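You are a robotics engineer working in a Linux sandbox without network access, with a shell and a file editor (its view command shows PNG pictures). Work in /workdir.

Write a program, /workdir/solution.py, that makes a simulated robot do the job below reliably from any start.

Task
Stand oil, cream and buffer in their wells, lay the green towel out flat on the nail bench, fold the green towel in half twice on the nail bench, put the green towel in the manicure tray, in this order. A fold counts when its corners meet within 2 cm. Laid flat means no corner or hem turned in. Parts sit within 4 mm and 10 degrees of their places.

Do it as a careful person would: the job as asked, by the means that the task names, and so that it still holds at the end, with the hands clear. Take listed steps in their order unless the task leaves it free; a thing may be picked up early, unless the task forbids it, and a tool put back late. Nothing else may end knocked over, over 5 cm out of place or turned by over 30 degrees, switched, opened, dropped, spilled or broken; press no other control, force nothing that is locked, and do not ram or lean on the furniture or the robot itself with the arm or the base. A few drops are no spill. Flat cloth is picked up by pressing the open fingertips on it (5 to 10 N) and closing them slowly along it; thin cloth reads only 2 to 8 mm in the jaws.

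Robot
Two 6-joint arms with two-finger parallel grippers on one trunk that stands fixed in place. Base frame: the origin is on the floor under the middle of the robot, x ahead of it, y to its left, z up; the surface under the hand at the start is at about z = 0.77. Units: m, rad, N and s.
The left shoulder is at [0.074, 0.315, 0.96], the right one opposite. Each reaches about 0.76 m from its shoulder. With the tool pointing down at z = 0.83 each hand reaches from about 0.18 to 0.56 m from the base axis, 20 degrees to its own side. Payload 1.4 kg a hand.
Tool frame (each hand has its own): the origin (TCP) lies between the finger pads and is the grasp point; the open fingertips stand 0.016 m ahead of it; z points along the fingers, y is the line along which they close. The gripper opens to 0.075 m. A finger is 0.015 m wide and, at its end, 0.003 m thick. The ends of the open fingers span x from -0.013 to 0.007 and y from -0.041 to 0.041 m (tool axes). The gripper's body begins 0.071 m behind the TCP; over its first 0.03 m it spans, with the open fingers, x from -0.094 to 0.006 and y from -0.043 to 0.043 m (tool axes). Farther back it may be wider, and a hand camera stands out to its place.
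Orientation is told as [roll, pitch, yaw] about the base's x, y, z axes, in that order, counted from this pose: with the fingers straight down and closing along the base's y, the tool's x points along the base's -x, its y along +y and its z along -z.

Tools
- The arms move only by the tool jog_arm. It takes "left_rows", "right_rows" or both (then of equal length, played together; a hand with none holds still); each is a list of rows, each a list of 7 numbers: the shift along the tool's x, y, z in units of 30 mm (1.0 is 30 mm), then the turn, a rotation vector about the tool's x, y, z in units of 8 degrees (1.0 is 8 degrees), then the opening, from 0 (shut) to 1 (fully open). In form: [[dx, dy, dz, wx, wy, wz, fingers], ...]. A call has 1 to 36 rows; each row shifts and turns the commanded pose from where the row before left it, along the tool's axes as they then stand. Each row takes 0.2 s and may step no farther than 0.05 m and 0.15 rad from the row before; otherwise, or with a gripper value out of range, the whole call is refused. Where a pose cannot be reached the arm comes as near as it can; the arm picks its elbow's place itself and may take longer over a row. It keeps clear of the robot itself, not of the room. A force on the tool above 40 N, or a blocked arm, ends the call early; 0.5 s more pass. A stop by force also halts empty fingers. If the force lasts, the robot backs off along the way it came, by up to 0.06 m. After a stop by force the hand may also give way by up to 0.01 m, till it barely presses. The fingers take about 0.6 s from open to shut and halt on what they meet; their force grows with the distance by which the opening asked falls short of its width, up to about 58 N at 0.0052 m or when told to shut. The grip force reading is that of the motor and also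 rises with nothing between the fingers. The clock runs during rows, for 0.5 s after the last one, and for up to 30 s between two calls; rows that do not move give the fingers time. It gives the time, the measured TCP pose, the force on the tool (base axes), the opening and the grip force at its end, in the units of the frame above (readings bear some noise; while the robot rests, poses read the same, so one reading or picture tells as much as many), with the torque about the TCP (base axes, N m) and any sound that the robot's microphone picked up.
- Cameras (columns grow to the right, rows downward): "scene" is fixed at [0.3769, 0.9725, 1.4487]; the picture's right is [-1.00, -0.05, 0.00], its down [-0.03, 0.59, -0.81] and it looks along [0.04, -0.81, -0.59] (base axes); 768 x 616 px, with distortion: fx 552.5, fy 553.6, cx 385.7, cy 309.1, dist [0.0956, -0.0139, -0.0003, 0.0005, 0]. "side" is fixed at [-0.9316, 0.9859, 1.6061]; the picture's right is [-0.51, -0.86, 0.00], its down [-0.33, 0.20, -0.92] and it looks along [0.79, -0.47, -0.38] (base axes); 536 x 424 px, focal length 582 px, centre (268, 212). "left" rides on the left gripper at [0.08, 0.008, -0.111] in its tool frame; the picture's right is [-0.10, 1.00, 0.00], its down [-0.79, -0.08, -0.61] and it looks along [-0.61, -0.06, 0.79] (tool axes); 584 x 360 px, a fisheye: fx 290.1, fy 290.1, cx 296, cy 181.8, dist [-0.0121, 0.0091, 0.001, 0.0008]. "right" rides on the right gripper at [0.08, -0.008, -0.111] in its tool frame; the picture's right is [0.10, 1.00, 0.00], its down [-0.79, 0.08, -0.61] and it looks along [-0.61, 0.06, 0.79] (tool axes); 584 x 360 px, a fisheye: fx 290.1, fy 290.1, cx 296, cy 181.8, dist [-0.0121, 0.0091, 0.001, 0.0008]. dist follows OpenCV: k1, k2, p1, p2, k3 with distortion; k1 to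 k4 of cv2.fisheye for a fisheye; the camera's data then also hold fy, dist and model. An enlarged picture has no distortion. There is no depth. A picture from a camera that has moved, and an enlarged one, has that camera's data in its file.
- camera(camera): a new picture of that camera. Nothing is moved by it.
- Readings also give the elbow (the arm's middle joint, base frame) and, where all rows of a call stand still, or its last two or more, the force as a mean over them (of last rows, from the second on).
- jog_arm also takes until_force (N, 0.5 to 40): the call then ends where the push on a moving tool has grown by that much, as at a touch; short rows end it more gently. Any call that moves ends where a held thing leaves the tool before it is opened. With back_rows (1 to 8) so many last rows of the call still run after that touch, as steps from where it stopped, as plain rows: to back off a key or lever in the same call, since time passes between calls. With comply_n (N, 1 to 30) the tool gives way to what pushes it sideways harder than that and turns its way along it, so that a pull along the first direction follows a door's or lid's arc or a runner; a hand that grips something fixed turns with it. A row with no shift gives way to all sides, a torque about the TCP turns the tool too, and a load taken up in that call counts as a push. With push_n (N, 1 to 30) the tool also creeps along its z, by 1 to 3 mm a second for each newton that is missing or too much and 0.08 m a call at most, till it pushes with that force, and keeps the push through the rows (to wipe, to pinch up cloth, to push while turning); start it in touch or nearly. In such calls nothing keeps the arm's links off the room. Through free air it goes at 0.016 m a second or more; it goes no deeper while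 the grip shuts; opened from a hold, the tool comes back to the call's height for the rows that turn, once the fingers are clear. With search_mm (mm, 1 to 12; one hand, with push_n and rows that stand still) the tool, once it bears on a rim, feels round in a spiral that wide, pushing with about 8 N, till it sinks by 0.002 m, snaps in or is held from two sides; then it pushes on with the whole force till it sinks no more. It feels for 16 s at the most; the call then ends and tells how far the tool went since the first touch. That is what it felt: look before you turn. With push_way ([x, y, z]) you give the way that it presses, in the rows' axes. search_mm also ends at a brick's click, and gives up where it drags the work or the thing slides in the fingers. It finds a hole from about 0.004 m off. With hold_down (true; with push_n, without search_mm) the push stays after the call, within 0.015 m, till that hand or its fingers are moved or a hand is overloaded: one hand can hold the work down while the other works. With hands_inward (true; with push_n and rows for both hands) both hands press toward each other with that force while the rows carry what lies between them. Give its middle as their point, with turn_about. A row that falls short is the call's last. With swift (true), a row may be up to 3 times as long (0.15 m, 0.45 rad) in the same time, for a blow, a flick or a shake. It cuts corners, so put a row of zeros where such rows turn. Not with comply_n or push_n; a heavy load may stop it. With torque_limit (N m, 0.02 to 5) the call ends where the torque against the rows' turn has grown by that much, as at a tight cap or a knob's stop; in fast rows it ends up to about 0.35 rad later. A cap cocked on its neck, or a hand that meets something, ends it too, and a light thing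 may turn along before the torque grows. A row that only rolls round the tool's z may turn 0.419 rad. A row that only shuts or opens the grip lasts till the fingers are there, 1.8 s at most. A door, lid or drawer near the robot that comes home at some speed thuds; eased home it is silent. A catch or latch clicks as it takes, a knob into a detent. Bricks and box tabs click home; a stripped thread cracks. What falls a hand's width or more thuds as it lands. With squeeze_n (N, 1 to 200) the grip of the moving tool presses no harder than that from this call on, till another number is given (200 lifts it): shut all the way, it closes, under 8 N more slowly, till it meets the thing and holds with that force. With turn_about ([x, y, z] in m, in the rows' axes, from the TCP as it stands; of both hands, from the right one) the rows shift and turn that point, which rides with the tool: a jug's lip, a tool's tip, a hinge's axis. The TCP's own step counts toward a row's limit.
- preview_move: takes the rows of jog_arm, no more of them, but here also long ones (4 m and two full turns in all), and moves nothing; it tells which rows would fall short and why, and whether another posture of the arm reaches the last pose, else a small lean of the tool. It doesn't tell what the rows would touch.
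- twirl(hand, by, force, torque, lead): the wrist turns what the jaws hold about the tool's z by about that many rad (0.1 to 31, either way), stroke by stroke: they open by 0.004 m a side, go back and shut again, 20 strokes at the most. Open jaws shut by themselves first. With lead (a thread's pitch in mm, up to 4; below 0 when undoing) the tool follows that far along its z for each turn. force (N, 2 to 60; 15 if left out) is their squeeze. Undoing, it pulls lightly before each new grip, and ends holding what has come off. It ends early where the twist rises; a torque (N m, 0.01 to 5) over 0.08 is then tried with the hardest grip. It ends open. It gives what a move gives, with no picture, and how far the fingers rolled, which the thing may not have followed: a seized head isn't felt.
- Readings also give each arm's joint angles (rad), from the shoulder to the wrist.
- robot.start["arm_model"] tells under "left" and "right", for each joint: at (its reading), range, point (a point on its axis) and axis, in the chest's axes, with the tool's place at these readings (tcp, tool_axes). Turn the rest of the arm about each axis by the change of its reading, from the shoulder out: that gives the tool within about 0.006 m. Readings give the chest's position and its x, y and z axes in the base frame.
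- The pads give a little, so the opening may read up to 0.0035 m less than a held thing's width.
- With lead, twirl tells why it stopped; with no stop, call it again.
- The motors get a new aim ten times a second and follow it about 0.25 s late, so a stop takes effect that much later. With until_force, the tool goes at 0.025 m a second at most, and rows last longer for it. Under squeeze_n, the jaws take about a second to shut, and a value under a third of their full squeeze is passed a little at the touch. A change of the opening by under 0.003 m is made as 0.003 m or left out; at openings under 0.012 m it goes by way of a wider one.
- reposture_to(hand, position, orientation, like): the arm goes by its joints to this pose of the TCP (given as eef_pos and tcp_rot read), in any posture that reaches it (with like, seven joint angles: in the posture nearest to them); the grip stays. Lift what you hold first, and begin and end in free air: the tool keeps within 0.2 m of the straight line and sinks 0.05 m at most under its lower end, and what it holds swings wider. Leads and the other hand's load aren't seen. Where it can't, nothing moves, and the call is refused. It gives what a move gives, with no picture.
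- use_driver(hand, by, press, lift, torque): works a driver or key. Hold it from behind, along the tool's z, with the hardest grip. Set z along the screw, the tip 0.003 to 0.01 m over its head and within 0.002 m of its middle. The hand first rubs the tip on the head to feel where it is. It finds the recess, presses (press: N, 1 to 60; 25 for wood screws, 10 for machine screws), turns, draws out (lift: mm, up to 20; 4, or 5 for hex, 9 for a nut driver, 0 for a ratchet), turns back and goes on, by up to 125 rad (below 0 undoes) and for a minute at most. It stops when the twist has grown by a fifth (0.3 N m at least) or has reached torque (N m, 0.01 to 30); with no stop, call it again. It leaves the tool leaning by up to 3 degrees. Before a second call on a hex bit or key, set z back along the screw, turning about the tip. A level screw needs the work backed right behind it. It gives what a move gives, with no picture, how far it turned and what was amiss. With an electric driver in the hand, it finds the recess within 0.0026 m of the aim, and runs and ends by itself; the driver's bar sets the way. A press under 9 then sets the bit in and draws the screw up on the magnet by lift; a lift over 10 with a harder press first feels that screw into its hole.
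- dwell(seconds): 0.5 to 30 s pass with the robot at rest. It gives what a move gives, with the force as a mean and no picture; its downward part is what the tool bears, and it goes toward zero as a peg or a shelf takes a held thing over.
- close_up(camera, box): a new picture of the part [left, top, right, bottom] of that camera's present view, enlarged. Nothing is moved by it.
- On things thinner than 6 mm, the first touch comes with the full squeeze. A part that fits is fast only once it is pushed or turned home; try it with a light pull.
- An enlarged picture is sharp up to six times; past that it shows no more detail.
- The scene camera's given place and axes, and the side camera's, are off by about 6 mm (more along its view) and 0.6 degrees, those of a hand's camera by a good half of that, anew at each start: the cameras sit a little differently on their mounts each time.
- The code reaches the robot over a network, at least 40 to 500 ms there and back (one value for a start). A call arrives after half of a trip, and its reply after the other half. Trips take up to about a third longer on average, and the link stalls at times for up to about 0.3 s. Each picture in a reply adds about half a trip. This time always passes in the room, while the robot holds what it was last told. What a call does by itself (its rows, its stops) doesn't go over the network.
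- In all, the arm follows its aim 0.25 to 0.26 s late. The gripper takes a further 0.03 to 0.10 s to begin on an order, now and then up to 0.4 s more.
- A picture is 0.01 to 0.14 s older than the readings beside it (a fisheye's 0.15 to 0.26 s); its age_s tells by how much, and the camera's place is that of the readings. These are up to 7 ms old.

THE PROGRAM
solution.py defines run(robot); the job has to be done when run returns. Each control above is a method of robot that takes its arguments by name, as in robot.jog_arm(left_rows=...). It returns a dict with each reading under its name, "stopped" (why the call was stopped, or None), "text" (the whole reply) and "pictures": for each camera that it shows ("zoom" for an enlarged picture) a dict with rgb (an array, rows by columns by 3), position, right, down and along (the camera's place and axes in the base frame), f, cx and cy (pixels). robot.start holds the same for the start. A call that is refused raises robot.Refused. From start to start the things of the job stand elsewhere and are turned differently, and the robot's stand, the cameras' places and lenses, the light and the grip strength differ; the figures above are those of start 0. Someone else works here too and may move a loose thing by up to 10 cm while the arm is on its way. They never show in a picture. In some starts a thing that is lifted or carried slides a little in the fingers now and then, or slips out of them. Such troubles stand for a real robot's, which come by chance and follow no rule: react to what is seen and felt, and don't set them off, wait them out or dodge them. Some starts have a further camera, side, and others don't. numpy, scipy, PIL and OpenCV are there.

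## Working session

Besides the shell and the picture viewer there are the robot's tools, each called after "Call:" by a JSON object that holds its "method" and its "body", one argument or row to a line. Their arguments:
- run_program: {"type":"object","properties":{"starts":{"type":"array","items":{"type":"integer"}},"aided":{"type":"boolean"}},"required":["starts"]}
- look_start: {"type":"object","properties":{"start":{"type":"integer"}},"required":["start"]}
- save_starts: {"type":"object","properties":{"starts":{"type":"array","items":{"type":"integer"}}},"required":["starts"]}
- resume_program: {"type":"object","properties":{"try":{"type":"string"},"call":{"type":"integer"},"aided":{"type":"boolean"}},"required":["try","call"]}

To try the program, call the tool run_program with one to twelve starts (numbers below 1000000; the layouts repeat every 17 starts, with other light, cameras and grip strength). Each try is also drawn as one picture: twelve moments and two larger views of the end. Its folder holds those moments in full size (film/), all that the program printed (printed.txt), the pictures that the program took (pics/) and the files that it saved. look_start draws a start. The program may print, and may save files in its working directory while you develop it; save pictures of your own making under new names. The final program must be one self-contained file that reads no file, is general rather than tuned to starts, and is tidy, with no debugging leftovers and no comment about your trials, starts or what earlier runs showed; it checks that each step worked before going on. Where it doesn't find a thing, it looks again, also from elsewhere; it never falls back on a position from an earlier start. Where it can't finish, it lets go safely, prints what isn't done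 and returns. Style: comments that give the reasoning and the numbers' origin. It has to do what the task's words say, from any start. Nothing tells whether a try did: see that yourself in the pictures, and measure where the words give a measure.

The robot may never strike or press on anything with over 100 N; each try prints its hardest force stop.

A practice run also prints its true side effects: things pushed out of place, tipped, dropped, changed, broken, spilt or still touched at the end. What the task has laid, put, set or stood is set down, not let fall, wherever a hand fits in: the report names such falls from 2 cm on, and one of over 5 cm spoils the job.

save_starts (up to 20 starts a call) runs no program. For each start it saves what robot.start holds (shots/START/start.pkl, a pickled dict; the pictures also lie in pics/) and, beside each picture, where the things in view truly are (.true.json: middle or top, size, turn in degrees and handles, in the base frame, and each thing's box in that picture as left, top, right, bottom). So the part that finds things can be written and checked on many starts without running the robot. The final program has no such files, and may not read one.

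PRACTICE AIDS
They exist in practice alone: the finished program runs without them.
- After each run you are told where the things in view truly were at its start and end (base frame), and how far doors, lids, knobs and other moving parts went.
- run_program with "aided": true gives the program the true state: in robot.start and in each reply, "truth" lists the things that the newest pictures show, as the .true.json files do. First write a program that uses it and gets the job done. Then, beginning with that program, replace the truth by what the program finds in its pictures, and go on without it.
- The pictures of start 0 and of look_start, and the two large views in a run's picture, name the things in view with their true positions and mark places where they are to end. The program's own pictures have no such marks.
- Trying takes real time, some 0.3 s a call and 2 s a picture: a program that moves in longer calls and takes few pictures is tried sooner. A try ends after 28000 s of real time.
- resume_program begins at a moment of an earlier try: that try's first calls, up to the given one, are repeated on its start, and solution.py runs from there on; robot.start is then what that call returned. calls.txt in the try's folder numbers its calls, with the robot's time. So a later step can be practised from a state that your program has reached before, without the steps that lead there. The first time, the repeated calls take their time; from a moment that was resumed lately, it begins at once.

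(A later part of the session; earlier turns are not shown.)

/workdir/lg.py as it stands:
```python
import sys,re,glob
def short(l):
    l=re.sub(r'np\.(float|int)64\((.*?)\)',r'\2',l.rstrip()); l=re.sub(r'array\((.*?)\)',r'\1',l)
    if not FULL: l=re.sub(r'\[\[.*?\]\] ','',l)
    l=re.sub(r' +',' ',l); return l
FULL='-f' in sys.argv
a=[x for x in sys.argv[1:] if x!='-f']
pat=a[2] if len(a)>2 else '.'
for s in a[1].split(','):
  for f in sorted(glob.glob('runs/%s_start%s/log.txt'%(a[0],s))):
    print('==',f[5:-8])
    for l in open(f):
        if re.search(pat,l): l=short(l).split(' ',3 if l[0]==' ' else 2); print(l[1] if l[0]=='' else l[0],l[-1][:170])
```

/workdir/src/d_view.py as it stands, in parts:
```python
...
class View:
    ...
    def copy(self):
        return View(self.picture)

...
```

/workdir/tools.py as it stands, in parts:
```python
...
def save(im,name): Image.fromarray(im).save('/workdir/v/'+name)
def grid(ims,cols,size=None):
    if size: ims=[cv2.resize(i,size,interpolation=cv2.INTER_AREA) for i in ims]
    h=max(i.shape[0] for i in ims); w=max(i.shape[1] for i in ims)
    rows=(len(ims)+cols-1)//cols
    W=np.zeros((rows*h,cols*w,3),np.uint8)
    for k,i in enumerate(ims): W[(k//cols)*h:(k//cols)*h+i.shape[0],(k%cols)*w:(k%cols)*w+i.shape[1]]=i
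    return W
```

View /workdir/v/a.png

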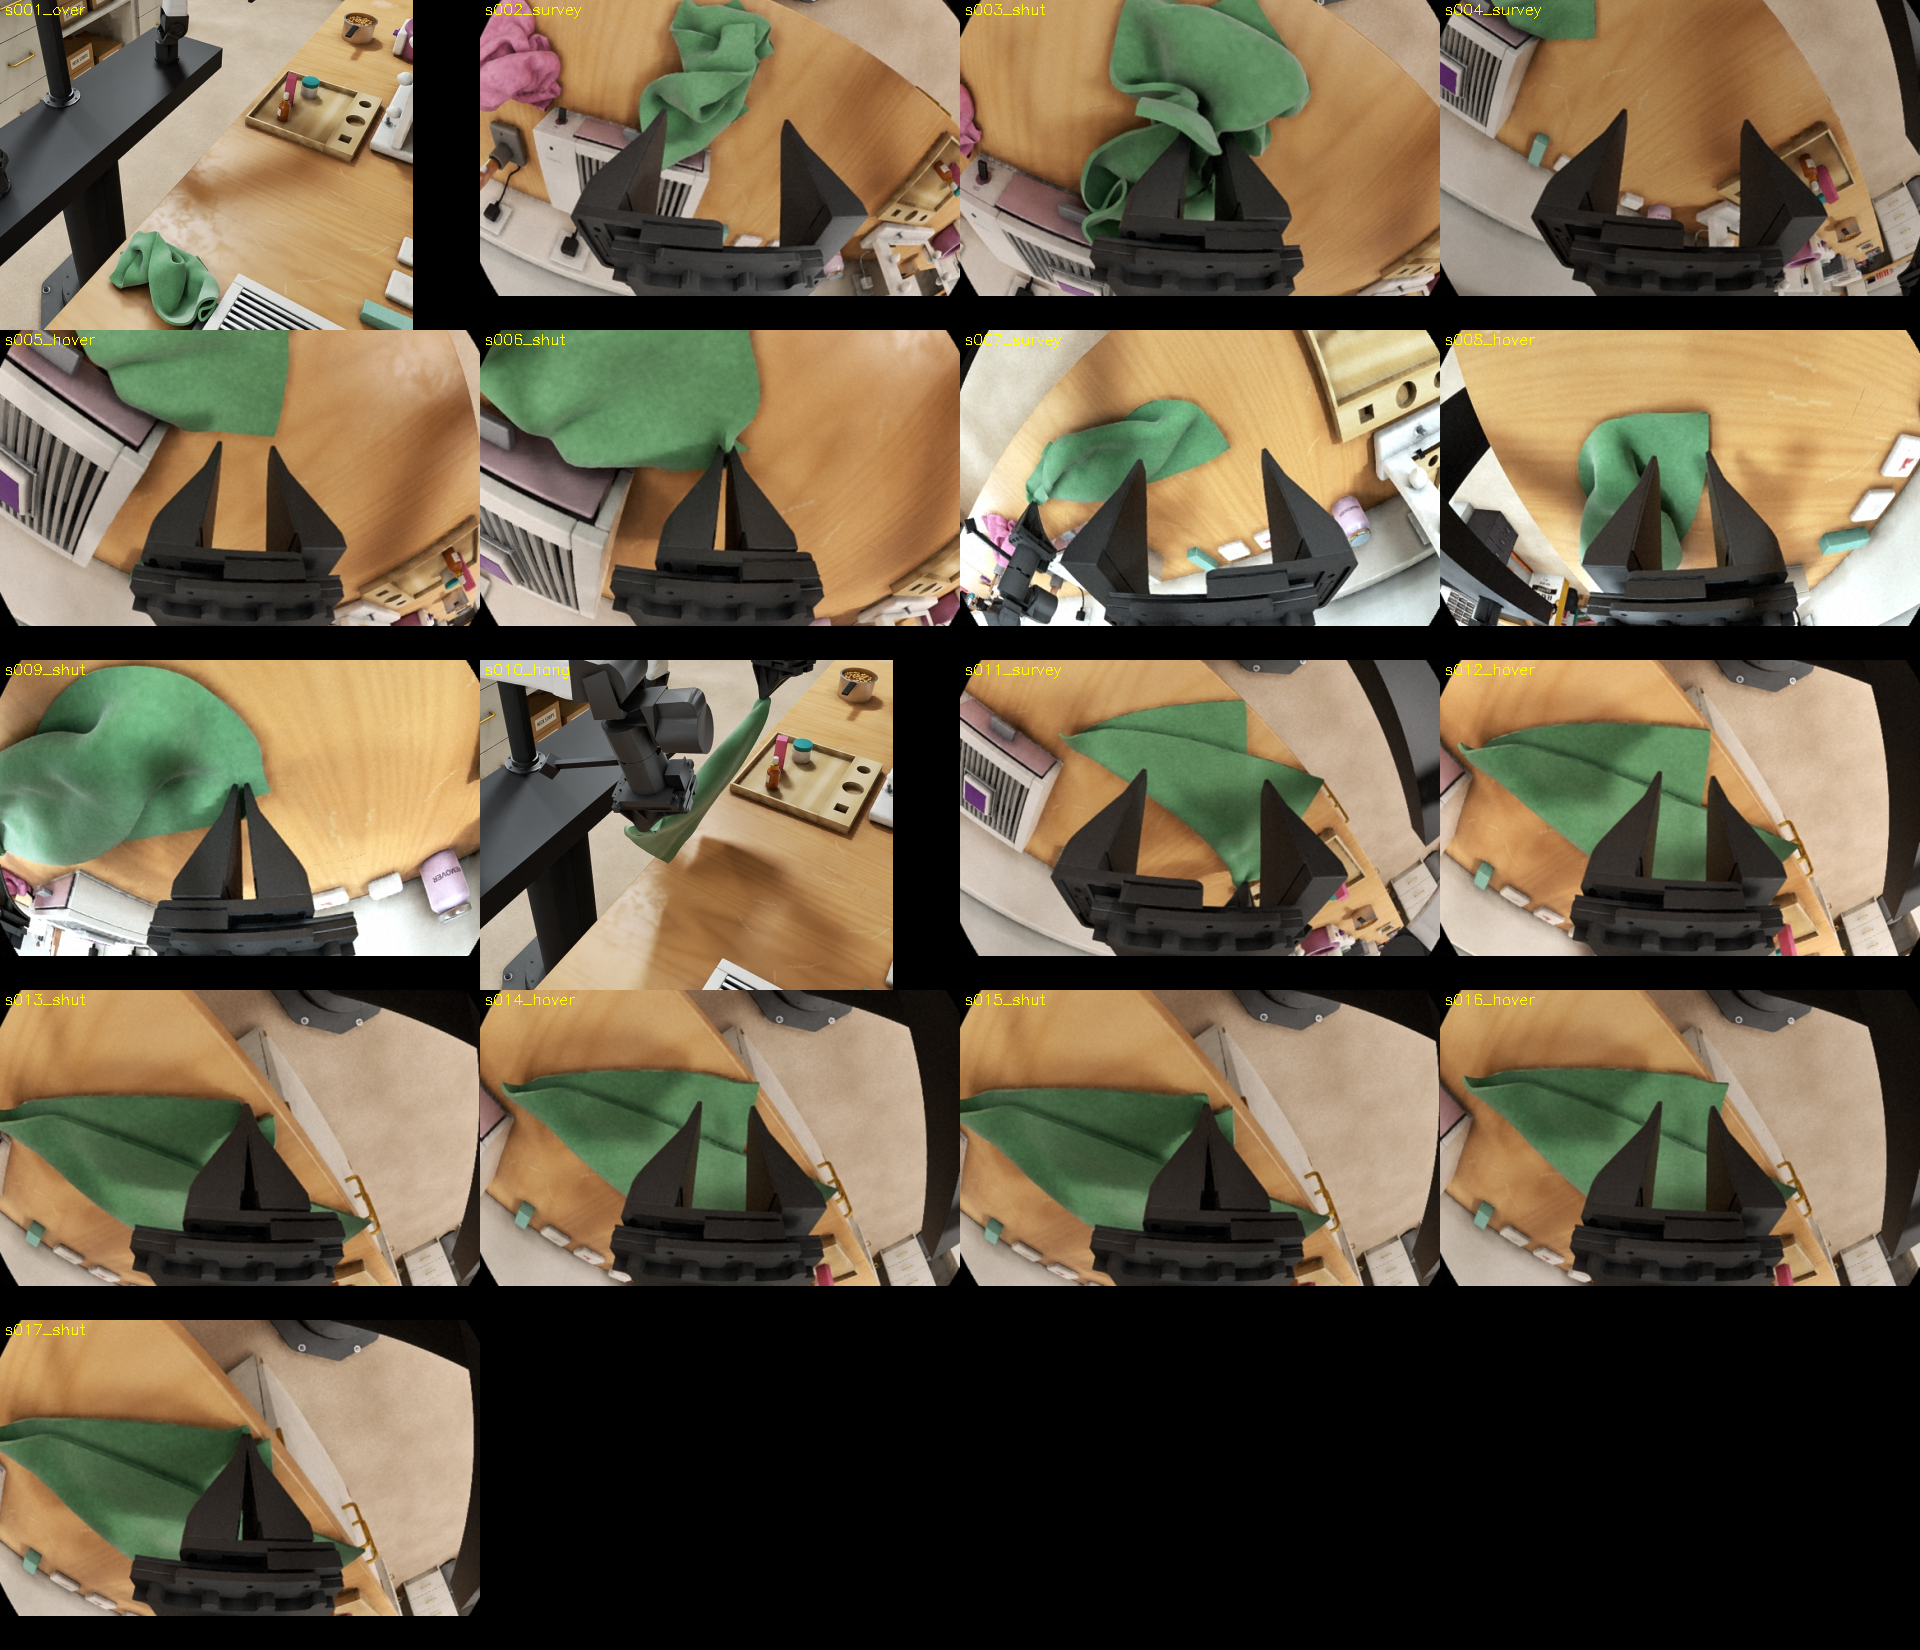

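```bash
cd /workdir; python3 -c "
import glob,pickle,cv2,numpy as np
from tools import *
ims=[]
for run,idx in (('009_start8',range(5,11)),('009_start10',range(5,11)),('009_start0',range(5,11)),('009_start7',range(8,14))):
    for i in idx:
        f=glob.glob(f'runs/{run}/s{i:03d}_*.pkl')[0]; d=pickle.load(open(f,'rb')); im=d['pic']['rgb'][60:230,200:400]
        im=cv2.resize(im,None,fx=1.6,fy=1.6,interpolation=cv2.INTER_CUBIC).copy(); cv2.putText(im,f[9:-4],(4,14),0,0.5,(255,255,0),1); ims.append(im)
save(grid(ims,6),'a.png')"
```

```text
(no output)
```

View /workdir/v/a.png

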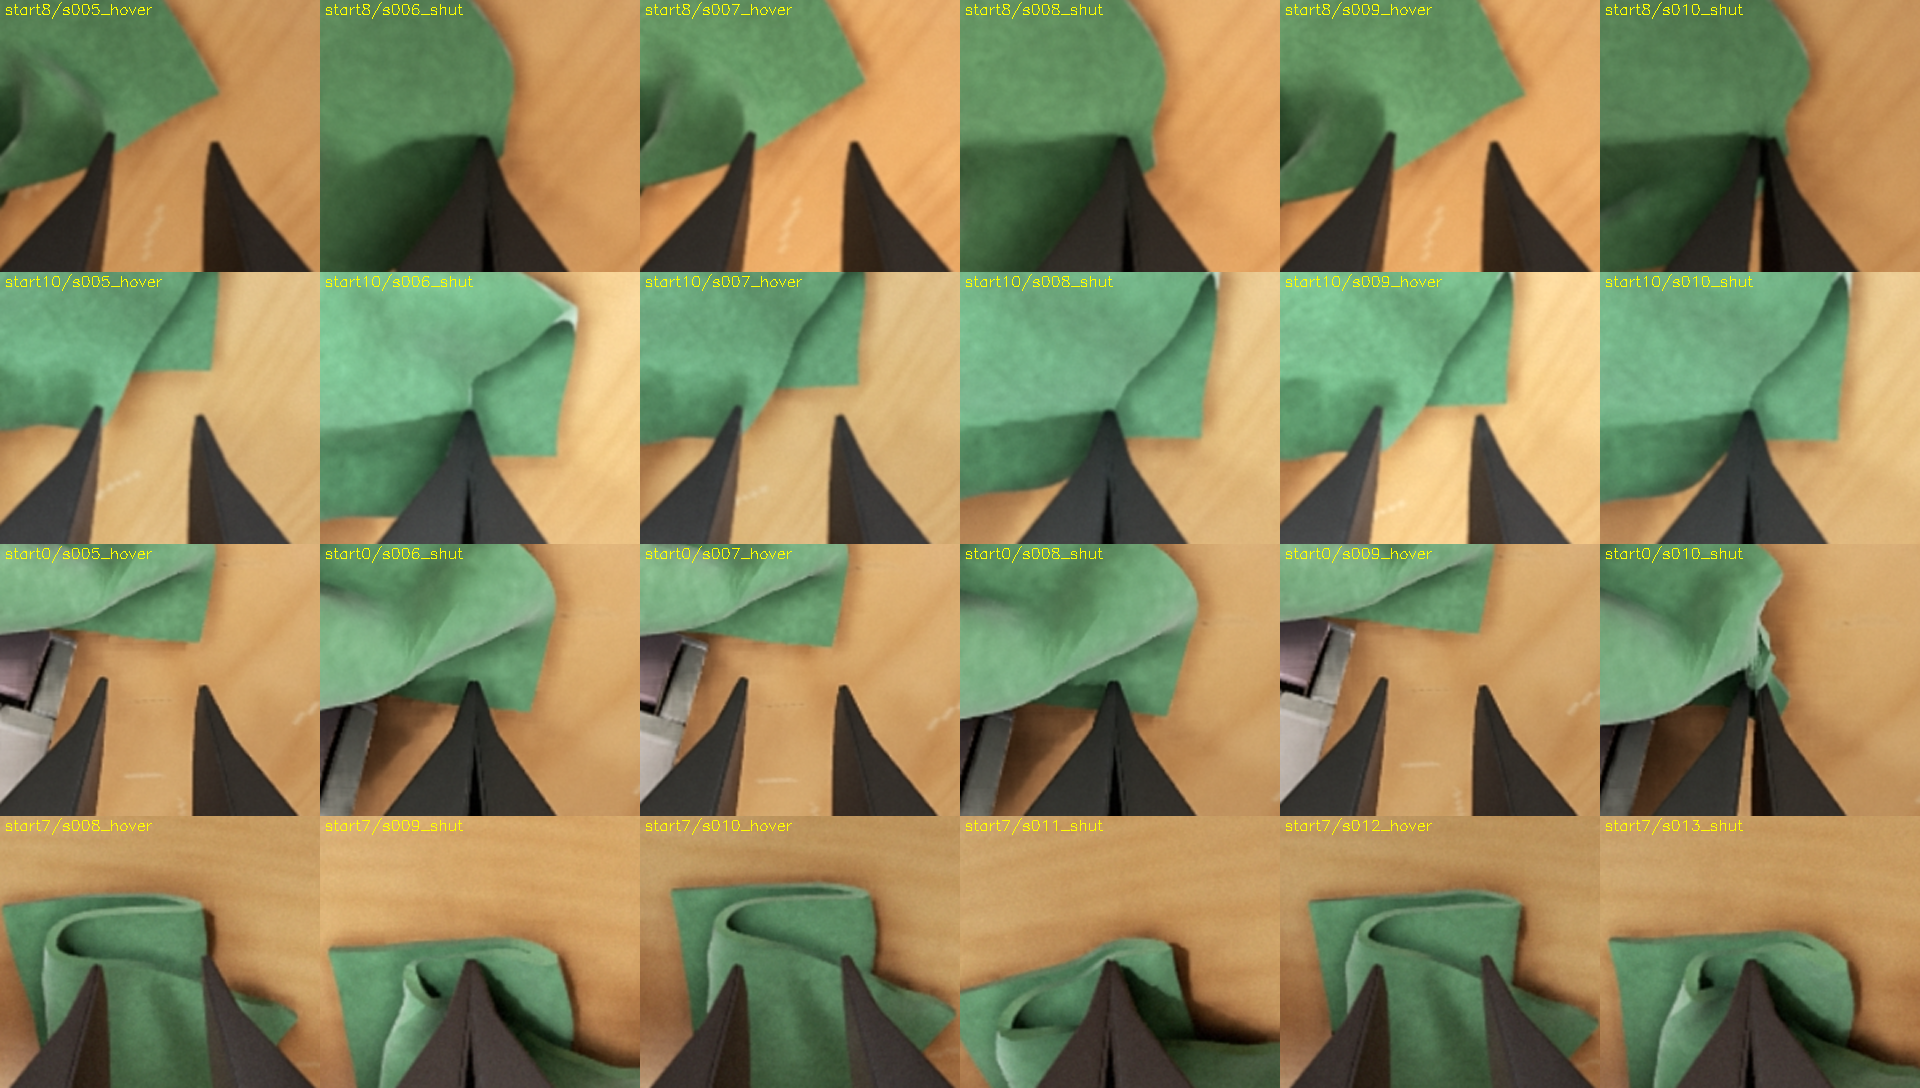

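View /workdir/v/b.png

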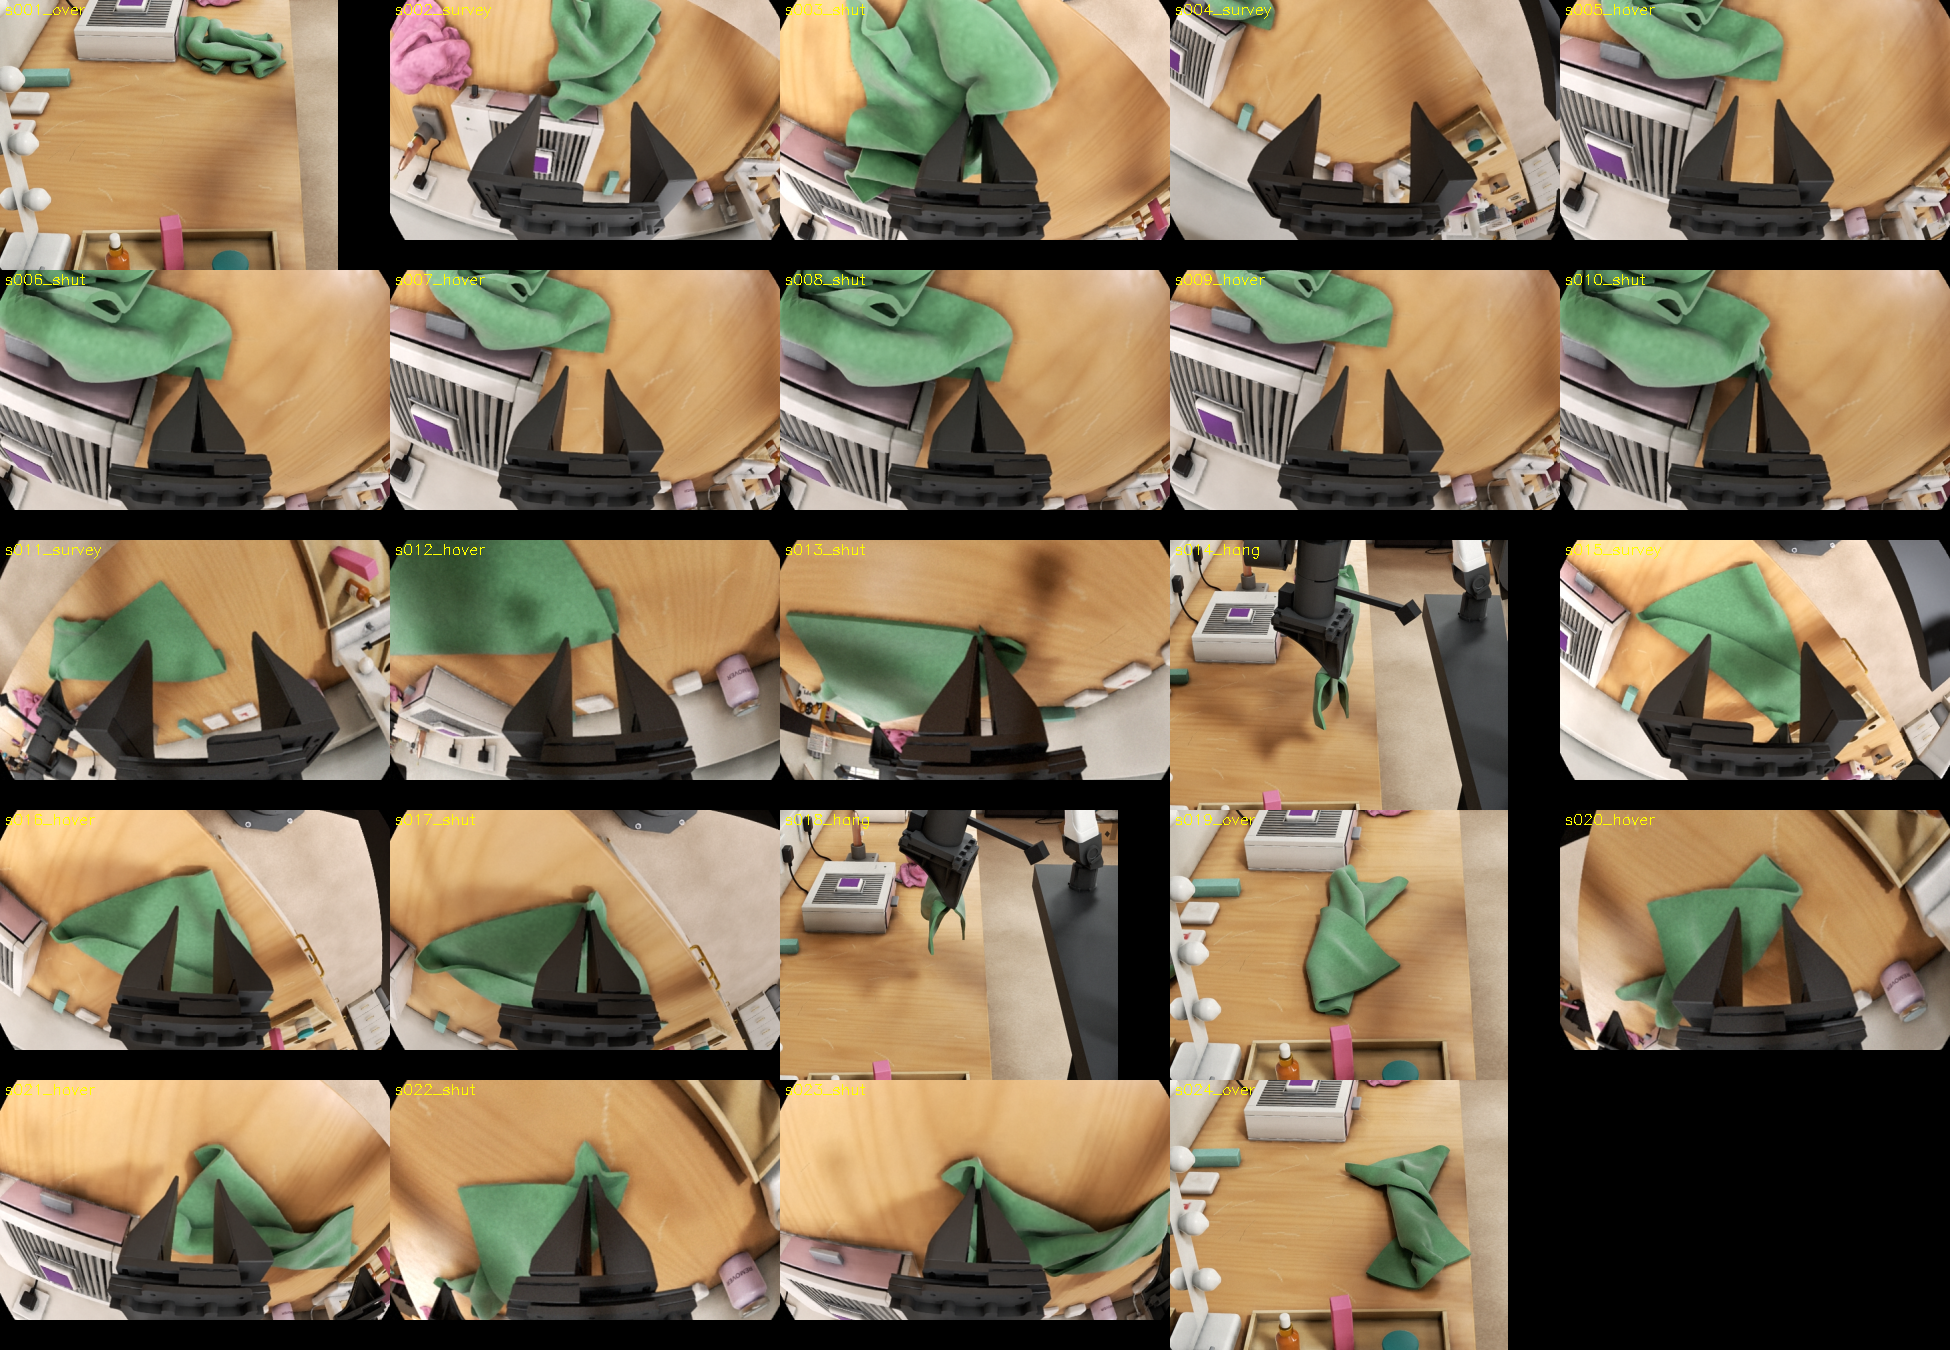

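```bash
cd /workdir; python3 lg.py 009 0,1,4 'hung|dragged|stretched|laid|opened|flat|corner' -f | cut -c1-220
```

```text
== 009_start0
61.3 #28 hung 10.0 [[0.475, 0.245, 1.225], [0.449, 0.161, 1.069], [0.536, 0.222, 1.136], [0.512, 0.284, 1.151]] open 0.16 top 1.297
65.6 #29 dragged [[0.451, -0.224, 0.793], [0.355, -0.191, 0.773], [0.439, -0.222, 0.773], [0.517, -0.147, 0.778]] open 0.21 top 0.835
74.2 #35 corner right [ 505.5 -152. ] moved [-6.8 -3. ] true off 13.5 pinch off [ 4. -22.]
84.3 #43 corner right [ 508.5 -153.5] moved [-3.8 -4.5] true off 12.3 pinch off [ 2. -22.]
96.8 #52 corner right [ 509.3 -150.5] moved [-3. -1.5] true off 11.2 pinch off [ 2. -23.]
118.3 #60 hung 2.7 [[0.373, 0.131, 1.023], [0.501, 0.156, 0.773], [0.389, 0.193, 0.866], [0.451, 0.202, 1.243]] open 0.14 top 1.257
122.8 #61 dragged [[0.353, -0.156, 0.773], [0.564, 0.097, 0.775], [0.395, 0.079, 0.773], [0.421, -0.275, 0.794]] open 0.55 top 0.800
130.1 #65 corner left [575.1 98. ] moved [-0.4 2.9] true off 11.1 pinch off [ -3. -14.]
158.2 #76 stretched 437.1 [[0.371, -0.079, 0.815], [0.401, 0.304, 0.946], [0.365, 0.191, 0.888], [0.373, -0.141, 1.027]] open 0.19 top 1.032
162.4 #78 laid out [[0.342, -0.082, 0.773], [0.514, 0.285, 0.786], [0.406, 0.208, 0.774], [0.518, -0.1, 0.814]] open 0.56 top 0.828
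170.1 #84 corner right [321. -74.] moved [0. 3.] true off 22.5 pinch off [21. -1.]
189.4 #97 stretched 366.6 [[0.367, -0.136, 1.027], [0.408, 0.238, 0.985], [0.357, 0.122, 0.945], [0.436, -0.139, 0.853]] open 0.23 top 1.072
193.3 #99 laid out [[0.508, -0.134, 0.792], [0.522, 0.232, 0.773], [0.423, 0.114, 0.773], [0.432, -0.157, 0.777]] open 0.36 top 0.827
196.9 #101 opened [[0.514, -0.152, 0.778], [0.524, 0.233, 0.773], [0.416, 0.109, 0.773], [0.431, -0.157, 0.777]] open 0.37 top 0.814
208.3 #105 corner left [491. 232.] moved [0. 1.5] true off 33.0 pinch off [ 13. -17.]
208.3 #106 corner right [ 409.5 -145. ] moved [-6. 22.] true off 24.6 pinch off [13. 12.]
241.1 #121 flat [[0.525, -0.072, 0.799], [0.464, 0.21, 0.776], [0.301, 0.153, 0.773], [0.356, -0.17, 0.778]] open 0.38 top 0.812
245.0 #123 checkpoint flat
== 009_start1
63.8 #29 hung 9.8 [[0.468, 0.046, 1.131], [0.478, 0.019, 1.062], [0.428, 0.0, 1.201], [0.423, 0.086, 1.043]] open 0.11 top 1.288
68.3 #30 dragged [[0.471, -0.378, 0.773], [0.324, -0.328, 0.776], [0.37, -0.444, 0.811], [0.419, -0.244, 0.775]] open 0.28 top 0.849
77.4 #36 corner right [ 419.3 -246.5] moved [-0.7 1.5] true off 3.7 pinch off [ 3. -23.]
92.9 #44 corner right [ 417.8 -246.5] moved [-2.2 1.5] true off 2.6 pinch off [ 3. -23.]
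112.1 #51 hung 5.0 [[0.42, 0.088, 1.023], [0.467, -0.013, 0.801], [0.438, 0.012, 0.896], [0.449, 0.049, 1.24]] open 0.13 top 1.271
116.6 #52 dragged [[0.361, -0.256, 0.773], [0.479, -0.041, 0.779], [0.398, -0.114, 0.773], [0.416, -0.438, 0.786]] open 0.50 top 0.812
124.7 #56 corner left [486.4 -48.9] moved [-1.5 -1.5] true off 10.8 pinch off [ -3. -21.]
135.8 #65 corner left [492. -48.5] moved [ 4.1 -1.1] true off 11.0 pinch off [ -5. -22.]
147.2 #74 corner left [498. -48.5] moved [10.1 -1.1] true off 8.8 pinch off [ -7. -22.]
165.8 #86 stretched 445.1 [[0.38, -0.21, 0.843], [0.389, 0.135, 1.002], [0.369, -0.005, 0.858], [0.377, -0.307, 1.019]] open 0.29 top 1.035
169.9 #88 laid out [[0.362, -0.215, 0.773], [0.521, 0.089, 0.807], [0.385, -0.008, 0.773], [0.514, -0.272, 0.805]] open 0.52 top 0.823
178.8 #94 corner right [ 342. -224.] moved [ 1.1 -0.4] true off 21.9 pinch off [11. 7.]
199.5 #104 stretched 361.4 [[0.395, -0.282, 1.046], [0.4, 0.082, 1.046], [0.387, -0.11, 0.981], [0.439, -0.345, 0.876]] open 0.23 top 1.077
203.7 #106 laid out [[0.536, -0.276, 0.791], [0.531, 0.08, 0.805], [0.477, -0.102, 0.773], [0.42, -0.343, 0.776]] open 0.36 top 0.821
212.4 #108 opened [[0.519, -0.288, 0.778], [0.519, 0.089, 0.773], [0.477, -0.102, 0.773], [0.42, -0.343, 0.776]] open 0.38 top 0.808
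224.6 #112 corner left [519. 88.7] moved [-1.1 4.5] true off 0.3 pinch off [ 8. -21.]
224.6 #113 corner right [ 414.6 -338. ] moved [ 0.6 35.2] true off 7.4 pinch off [15. 28.]
263.6 #126 flat [[0.485, -0.254, 0.78], [0.327, 0.114, 0.773], [0.573, 0.004, 0.783], [0.341, -0.339, 0.776]] open 0.57 top 0.796
268.6 #128 checkpoint flat
== 009_start4
31.8 #12 hung 7.3 [[0.423, 0.046, 1.141], [0.49, -0.033, 0.958], [0.547, 0.029, 1.004], [0.421, 0.094, 1.151]] open 0.14 top 1.284
36.4 #13 dragged [[0.482, -0.38, 0.799], [0.437, -0.229, 0.775], [0.504, -0.252, 0.781], [0.538, -0.4, 0.773]] open 0.35 top 0.813
46.0 #19 corner right [ 438. -230.] moved [-1.5 3. ] true off 1.4 pinch off [ 3. -23.]
67.7 #27 hung 4.5 [[0.499, 0.026, 0.826], [0.414, 0.086, 1.139], [0.498, 0.031, 1.257], [0.418, -0.006, 0.874]] open 0.10 top 1.286
72.3 #28 dragged [[0.498, -0.076, 0.773], [0.35, -0.358, 0.774], [0.466, -0.434, 0.787], [0.427, -0.091, 0.773]] open 0.45 top 0.812
81.7 #32 corner left [501. -84.5] moved [-1.5 -4.5] true off 8.1 pinch off [ -5. -22.]
100.2 #43 stretched 414.5 [[0.382, 0.043, 0.807], [0.303, -0.325, 0.924], [0.342, -0.312, 0.998], [0.334, 0.09, 0.991]] open 0.18 top 1.043
104.6 #45 laid out [[0.338, 0.046, 0.773], [0.404, -0.364, 0.784], [0.479, -0.314, 0.802], [0.455, 0.081, 0.784]] open 0.62 top 0.828
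114.0 #51 corner right [ 379.3 -296.3] moved [ 1.4 -17.4] true off 72.7 pinch off [7. 3.]
135.3 #61 stretched 367.9 [[0.442, -0.039, 0.873], [0.392, -0.295, 1.023], [0.433, -0.28, 0.845], [0.332, 0.034, 1.037]] open 0.23 top 1.085
140.0 #63 laid out [[0.497, -0.045, 0.773], [0.517, -0.298, 0.782], [0.44, -0.27, 0.773], [0.495, 0.028, 0.83]] open 0.41 top 0.830
144.3 #65 opened [[0.497, -0.044, 0.774], [0.517, -0.298, 0.782], [0.44, -0.27, 0.773], [0.557, 0.077, 0.773]] open 0.44 top 0.813
157.7 #69 corner left [443. -8.] moved [ -5.5 -15. ] true off 64.9 pinch off [ 12. -14.]
157.7 #70 corner right [ 420.5 -267.5] moved [ 2.4 -2.2] true off 19.7 pinch off [16. 3.]
195.6 #88 flat [[0.375, 0.031, 0.781], [0.491, -0.296, 0.787], [0.336, -0.33, 0.774], [0.526, 0.033, 0.775]] open 0.50 top 0.800
201.3 #90 checkpoint flat
```

```bash
cd /workdir; ls runs; grep -l "open \(0.9\|1.0\|0.8\)" runs/*/log.txt; ls runs/*/ck_*; ls cache
```

```text
002_start0
004_start0
004_start2
004_start4
004_start8
005_start4
005_start8
006_start10
006_start7
007_start12
007_start15
007_start2
007_start4
007_start7
007_start8
008_start8
009_start0
009_start1
009_start10
009_start11
009_start12
009_start14
009_start15
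009_start2
009_start3
009_start4
009_start7
009_start8
runs/008_start8/ck_flat.pkl
runs/009_start0/ck_flat.pkl
runs/009_start0/ck_open.pkl
runs/009_start1/ck_flat.pkl
runs/009_start1/ck_open.pkl
runs/009_start15/ck_open.pkl
runs/009_start4/ck_flat.pkl
runs/009_start4/ck_open.pkl
0.3769_0.9725_1.4487.pkl
0.4897_0.8641_1.4704.pkl
0.4917_-0.5036_1.7422.pkl
0.5392_-0.6199_1.6832.pkl
0.5575_0.6110_1.7195.pkl
0.5745_-0.7069_1.6449.pkl
0.5924_-0.4829_1.7253.pkl
0.5947_-0.8622_1.4219.pkl
0.6834_-0.6821_1.5633.pkl
0.7027_-0.5182_1.7593.pkl
0.7095_-0.5953_1.6864.pkl
0.7184_-0.6467_1.5266.pkl
ck8.pkl
```

```bash
cd /workdir; cat runs/008_start8/log.txt | cut -c1-230 | tail -30; cat src/x_exp.py; tail -5 runs/008_start8/calls.txt | cut -c1-150; ls runs/008_start8 runs/008_start8/film
```

```text
 155.5  378 #68 [[0.329, 0.161, 0.778], [0.301, -0.124, 0.776], [0.517, -0.175, 0.773], [0.59, 0.094, 0.783]] open 0.74 top 0.808
 166.3  400 #73  press left [ 4.6 -1.7  6.1] [ 3.5 -2.2  7.2] lean 22 tilt 0.0
 166.3  400 #73  press right [-1.9  2.8 -3.7] [1.1 0.2 4.7] lean 0 tilt 0.3
 173.9  446 #76  shut left [  7.9 -13.9   6.9] [ 2.7 -2.8  6.9] 0.0046
 173.9  446 #76  shut right [ 1.1  8.9 -4.1] [9.3 4.  7.1] 0.0031
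 176.1  462 #79  pinched [('left', 0.0043), ('right', 0.0031)] [[0.356, 0.163, 0.779], [0.31, -0.121, 0.774], [0.532, -0.157, 0.774], [0.588, 0.076, 0.797]] open 0.70 top 0.829
 179.8  478 #80 hang [-8.3  3.7 -4.3] [-4.7 -0.2 -1.3] [[0.645, 0.086, 0.837], [0.7, -0.153, 0.815], [0.739, -0.124, 1.008], [0.664, 0.077, 1.084]] open 0.15 top 1.126
 184.2  504 #83 down [array([349.4,  60.3, 801.2]), array([ 345.2, -141.8,  797.5])] [[0.548, 0.121, 0.773], [0.605, -0.119, 0.781], [0.496, -0.119, 0.785], [0.362, 0.08, 0.789]] open 0.59 top 0.808
 186.1  513 #84  open [[0.546, 0.12, 0.773], [0.604, -0.117, 0.781], [0.498, -0.118, 0.785], [0.362, 0.097, 0.78]] open 0.61 top 0.809
 192.2  528 #86 flat [[0.543, 0.122, 0.773], [0.601, -0.114, 0.781], [0.497, -0.116, 0.785], [0.37, 0.101, 0.784]] open 0.61 top 0.809
 192.2  532 #87 checkpoint flat
def orient(arm,p,yaw=None,lean0=0,maxlean=90):
    """least lean that reaches p; yaw None: radial"""
    rad=heading(p-arm.chain.base)
    ys=[rad] if yaw is None else [yaw+np.sign(wrap(rad-yaw))*D(k) for k in range(0,90,10)]
    for y in ys:
        for l in range(int(lean0),maxlean+1,2):
            if arm.room(p,aim(y,D(l)))>0.03 and (p[2]>0.85 or arm.room(p+[0,0,0.05],aim(y,D(l)))>0): return aim(y,D(l))
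    raise Trouble('reach %s %s'%(arm.name,p))
def tipz(R): return max(-(R@[x,0,0.016])[2] for x in(-0.004,0.003))
KD=[]
def note(a):
    KD.append((a.name,a.command.copy(),a.q.copy(),a.force.copy(),np.array(RIG[0].reply[a.name+'_moment']),a.chain.jacobian(a.q))); keep('kd',KD)
def pinch(rig,goals,opening=0.5,press=0.008,tag=None):
    G={}
    for arm,(xy,yaw) in goals.items():
        R=orient(arm,at(xy,0.785),yaw,0,42); G[arm]=(at(np.array(xy)-0.016*R[:2,2],BENCH_Z+tipz(R)),R)
        arm.grip=opening
    up={a:(p+[0,0,0.05],R) for a,(p,R) in G.items()}
    rig.travel(up,height=0.9)
    rig.move({a:(p+[0,0,0.012],R) for a,(p,R) in G.items()},speed=0.1)
    rig.settle({a:(p+[0,0,0.012],R) for a,(p,R) in G.items()},0.003,2)
    for a in G: note(a)
    rig.move({a:(p-[0,0,press-0.004],R) for a,(p,R) in G.items()},speed=0.06,free=False)
    for a in G: note(a); log(' press',a.name,mm(a.pose()[0]-G[a][0]),a.force,'lean %.0f tilt %.1f'%(np.degrees(np.arccos(-G[a][1][2,2])),np.degrees(a.pose()[1][2,1])))
    if tag:
        for a in G: snap(rig,tag+'pre',a)
    while rig.fingers({a:0 for a in G},rows=6): pass
    for a in G: log(' shut',a.name,mm(a.pose()[0]-G[a][0]),a.force,a.gap)
    if tag:
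        for a in G: snap(rig,tag+'shut',a)
    rig.move(up,speed=0.1)
    log(' pinched',[(a.name,a.gap) for a in G],tw())
    return G
def release(rig,*arms,opening=0.5):
    rig.fingers({a:opening for a in arms},rows=3); log(' open',tw())
    rig.move({a:(a.pose()[0]+[0,0,0.06],a.pose()[1]) for a in arms}); rig.park(*arms)
def toward(c,k,a,b):
    """point a along the hem to the next corner and b along the other hem"""
    return c[k,:2]+a*unit(c[(k+1)%4,:2]-c[k,:2])+b*unit(c[(k-1)%4,:2]-c[k,:2])
83 184.2 s jog_arm
84 186.1 s jog_arm
85 187.3 s jog_arm
86 192.2 s jog_arm
87 192.4 s close_up
runs/008_start8:
calls.txt
ck_flat.pkl
film
film.png
kd.pkl
log.txt
pics
printed.txt
s001_ppre.pkl
s002_ppre.pkl
s003_pshut.pkl
s004_pshut.pkl
s005_hang.pkl
s006_hangL.pkl
s007_flat.pkl
solution.py

runs/008_start8/film:
00_0s.png
01_10s.png
02_37s.png
03_50s.png
04_63s.png
05_74s.png
06_93s.png
07_109s.png
08_125s.png
09_144s.png
10_174s.png
11_193s.png
```

```bash
cd /workdir; python3 lg.py 009 1,11,3,14,15,4 'press|took' | cut -c1-100 | paste - - | cut -c1-170; python3 -c "
import glob,pickle,cv2,numpy as np
from tools import *
ims=[]
for run in ('009_start1','009_start11','009_start15','009_start4','009_start3','009_start14'):
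    for f in sorted(glob.glob(f'runs/{run}/s*_shut.pkl'))[1:]:
        d=pickle.load(open(f,'rb')); im=d['pic']['rgb'][80:230,210:390]
        im=cv2.resize(im,None,fx=1.3,fy=1.3,interpolation=cv2.INTER_CUBIC).copy(); cv2.putText(im,f[14:-9]+' %.1f'%(1000*d['gaps'][d['cam']=='right']),(4,14),0,0.5,(255,255,0),1); ims.append(im)
save(grid(ims,8),'a.png')"
```

```text
== 009_start1	52.3 #25 press right [-3.8 0.7 15.5] [-1.7 1.8 18.9] lean 1 yaw -19 tilt -0.1
57.1 #28 took [('right', 11.5)] open 0.23 top 0.848	82.4 #39 press right [ 3.1 0.1 -0.4] [ 0.6 -0.5 5.9] lean 0 yaw 8 tilt 0.1
91.6 #42 took [('right', 0.0)] open 0.31 top 0.827	98.0 #47 press right [ 2.4 0.3 -1. ] [-1.6 -0.6 7.7] lean 1 yaw 8 tilt -0.2
106.9 #50 took [('right', 5.3)] open 0.31 top 0.826	130.8 #60 press left [5.1 1.5 3. ] [ 2.9 -1.4 5.5] lean 21 yaw -39 tilt -0.0
134.4 #63 took [('left', 0.0)] open 0.51 top 0.811	142.1 #69 press left [ 4.7 -0.6 2.9] [ 2.9 -2.6 6.6] lean 22 yaw -39 tilt -0.1
145.8 #72 took [('left', 0.0)] open 0.51 top 0.811	153.3 #78 press left [ 4.4 -1.4 2.4] [ 0.2 -1.6 6.7] lean 23 yaw -39 tilt -0.2
158.1 #81 took [('left', 3.1)] open 0.49 top 0.828	182.7 #96 press right [ 2. -0.3 1. ] [0.5 1.7 7.1] lean 1 yaw 15 tilt -0.0
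191.7 #99 took [('right', 4.2)] open 0.53 top 0.822	231.2 #117 press left [2.2 0.7 1.8] [ 0.8 -0.3 4. ] lean 12 yaw -0 tilt -0.0
231.2 #117 press right [0.9 0.6 2.1] [ 0.8 -1.2 7.2] lean 0 yaw -0 tilt 0.0	240.7 #121 took [('left', 4.5), ('right', 5.9)] open 0.36 top 0.823
== 009_start11	50.9 #25 press right [-2.1 0.6 18.6] [-2.7 0.2 14.9] lean 0 yaw 4 tilt -0.2
60.0 #28 took [('right', 3.5)] open 0.22 top 0.847	83.8 #39 press right [4.3 5.8 5.5] [1.4 1. 4. ] lean 32 yaw 30 tilt 0.6
88.1 #42 took [('right', 0.0)] open 0.43 top 0.810	92.9 #46 press right [3.6 4.4 6.1] [ 1.5 -0.3 4.1] lean 32 yaw 31 tilt 0.4
102.1 #49 took [('right', 0.0)] open 0.43 top 0.810	109.0 #55 press right [5. 2.1 5.3] [0.5 0.2 6.3] lean 32 yaw 30 tilt 0.0
117.3 #58 took [('right', 3.1)] open 0.44 top 0.814	139.7 #68 press left [-0.6 -0.4 6.2] [ 8.2 -4.5 7.6] lean 17 yaw -89 tilt 0.1
143.5 #71 took [('left', 4.3)] open 0.51 top 0.819	== 009_start3
48.2 #25 press right [ 0.3 0.2 15.3] [-2.4 0.1 13.1] lean 0 yaw -19 tilt 0.1	52.4 #28 took [('right', 11.2)] open 0.23 top 0.850
77.9 #41 press right [0.4 2.7 0.4] [-5.1 -1.3 5.7] lean 0 yaw 3 tilt 0.2	86.5 #44 took [('right', 5.4)] open 0.33 top 0.825
== 009_start14	61.0 #23 press right [1.3 0.1 8.2] [ 1. -0.9 7.1] lean 0 yaw -1 tilt -0.1
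67.0 #26 took [('right', 11.2)] open 0.25 top 0.847	== 009_start15
15.2 #9 press right [-3.2 -1.9 16.7] [-3.6 0.9 25.8] lean 1 yaw -2 tilt -0.3	21.8 #13 took [('right', 9.7)] open 0.27 top 0.835
46.6 #23 press right [ 3. -0.1 11.7] [-1.3 -0.5 11.3] lean 1 yaw -3 tilt -0.4	61.2 #26 took [('right', 2.5)] open 0.23 top 0.842
88.2 #36 press left [ 2.4 -4.1 9.4] [ 0.3 -1.2 5.3] lean 21 yaw -39 tilt -0.1	98.3 #39 took [('left', 3.7)] open 0.53 top 0.823
123.9 #54 press right [1.3 2.1 5.5] [-1. -1.7 11.8] lean 0 yaw 19 tilt 0.4	133.0 #57 took [('right', 5.3)] open 0.52 top 0.816
== 009_start4	16.0 #8 press right [ 1.3 -0.9 9.7] [-0.2 0.1 8.9] lean 0 yaw -5 tilt -0.1
25.8 #11 took [('right', 7.5)] open 0.26 top 0.833	52.8 #23 press right [-2. -0.6 6. ] [0.9 0.2 9.2] lean 0 yaw 9 tilt -0.3
61.8 #26 took [('right', 4.5)] open 0.37 top 0.819	88.4 #36 press left [ 5.9 -6. 11.6] [ 3. -3.1 7.3] lean 29 yaw -41 tilt -0.2
93.5 #39 took [('left', 1.5)] open 0.43 top 0.816	119.5 #54 press right [ 0.7 -0.5 -2.8] [-0.9 2.4 6.3] lean 0 yaw 4 tilt -0.1
128.5 #57 took [('right', 4.0)] open 0.63 top 0.813	164.2 #73 press left [0.7 1.3 7.4] [ 8.2 -5.1 8.3] lean 7 yaw -45 tilt -0.0
164.2 #73 press right [ 0.1 -0.3 -1. ] [0.2 0.9 6.4] lean 0 yaw 30 tilt -0.1	174.3 #77 took [('left', 4.0), ('right', 5.0)] open 0.43 top 0.827
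```

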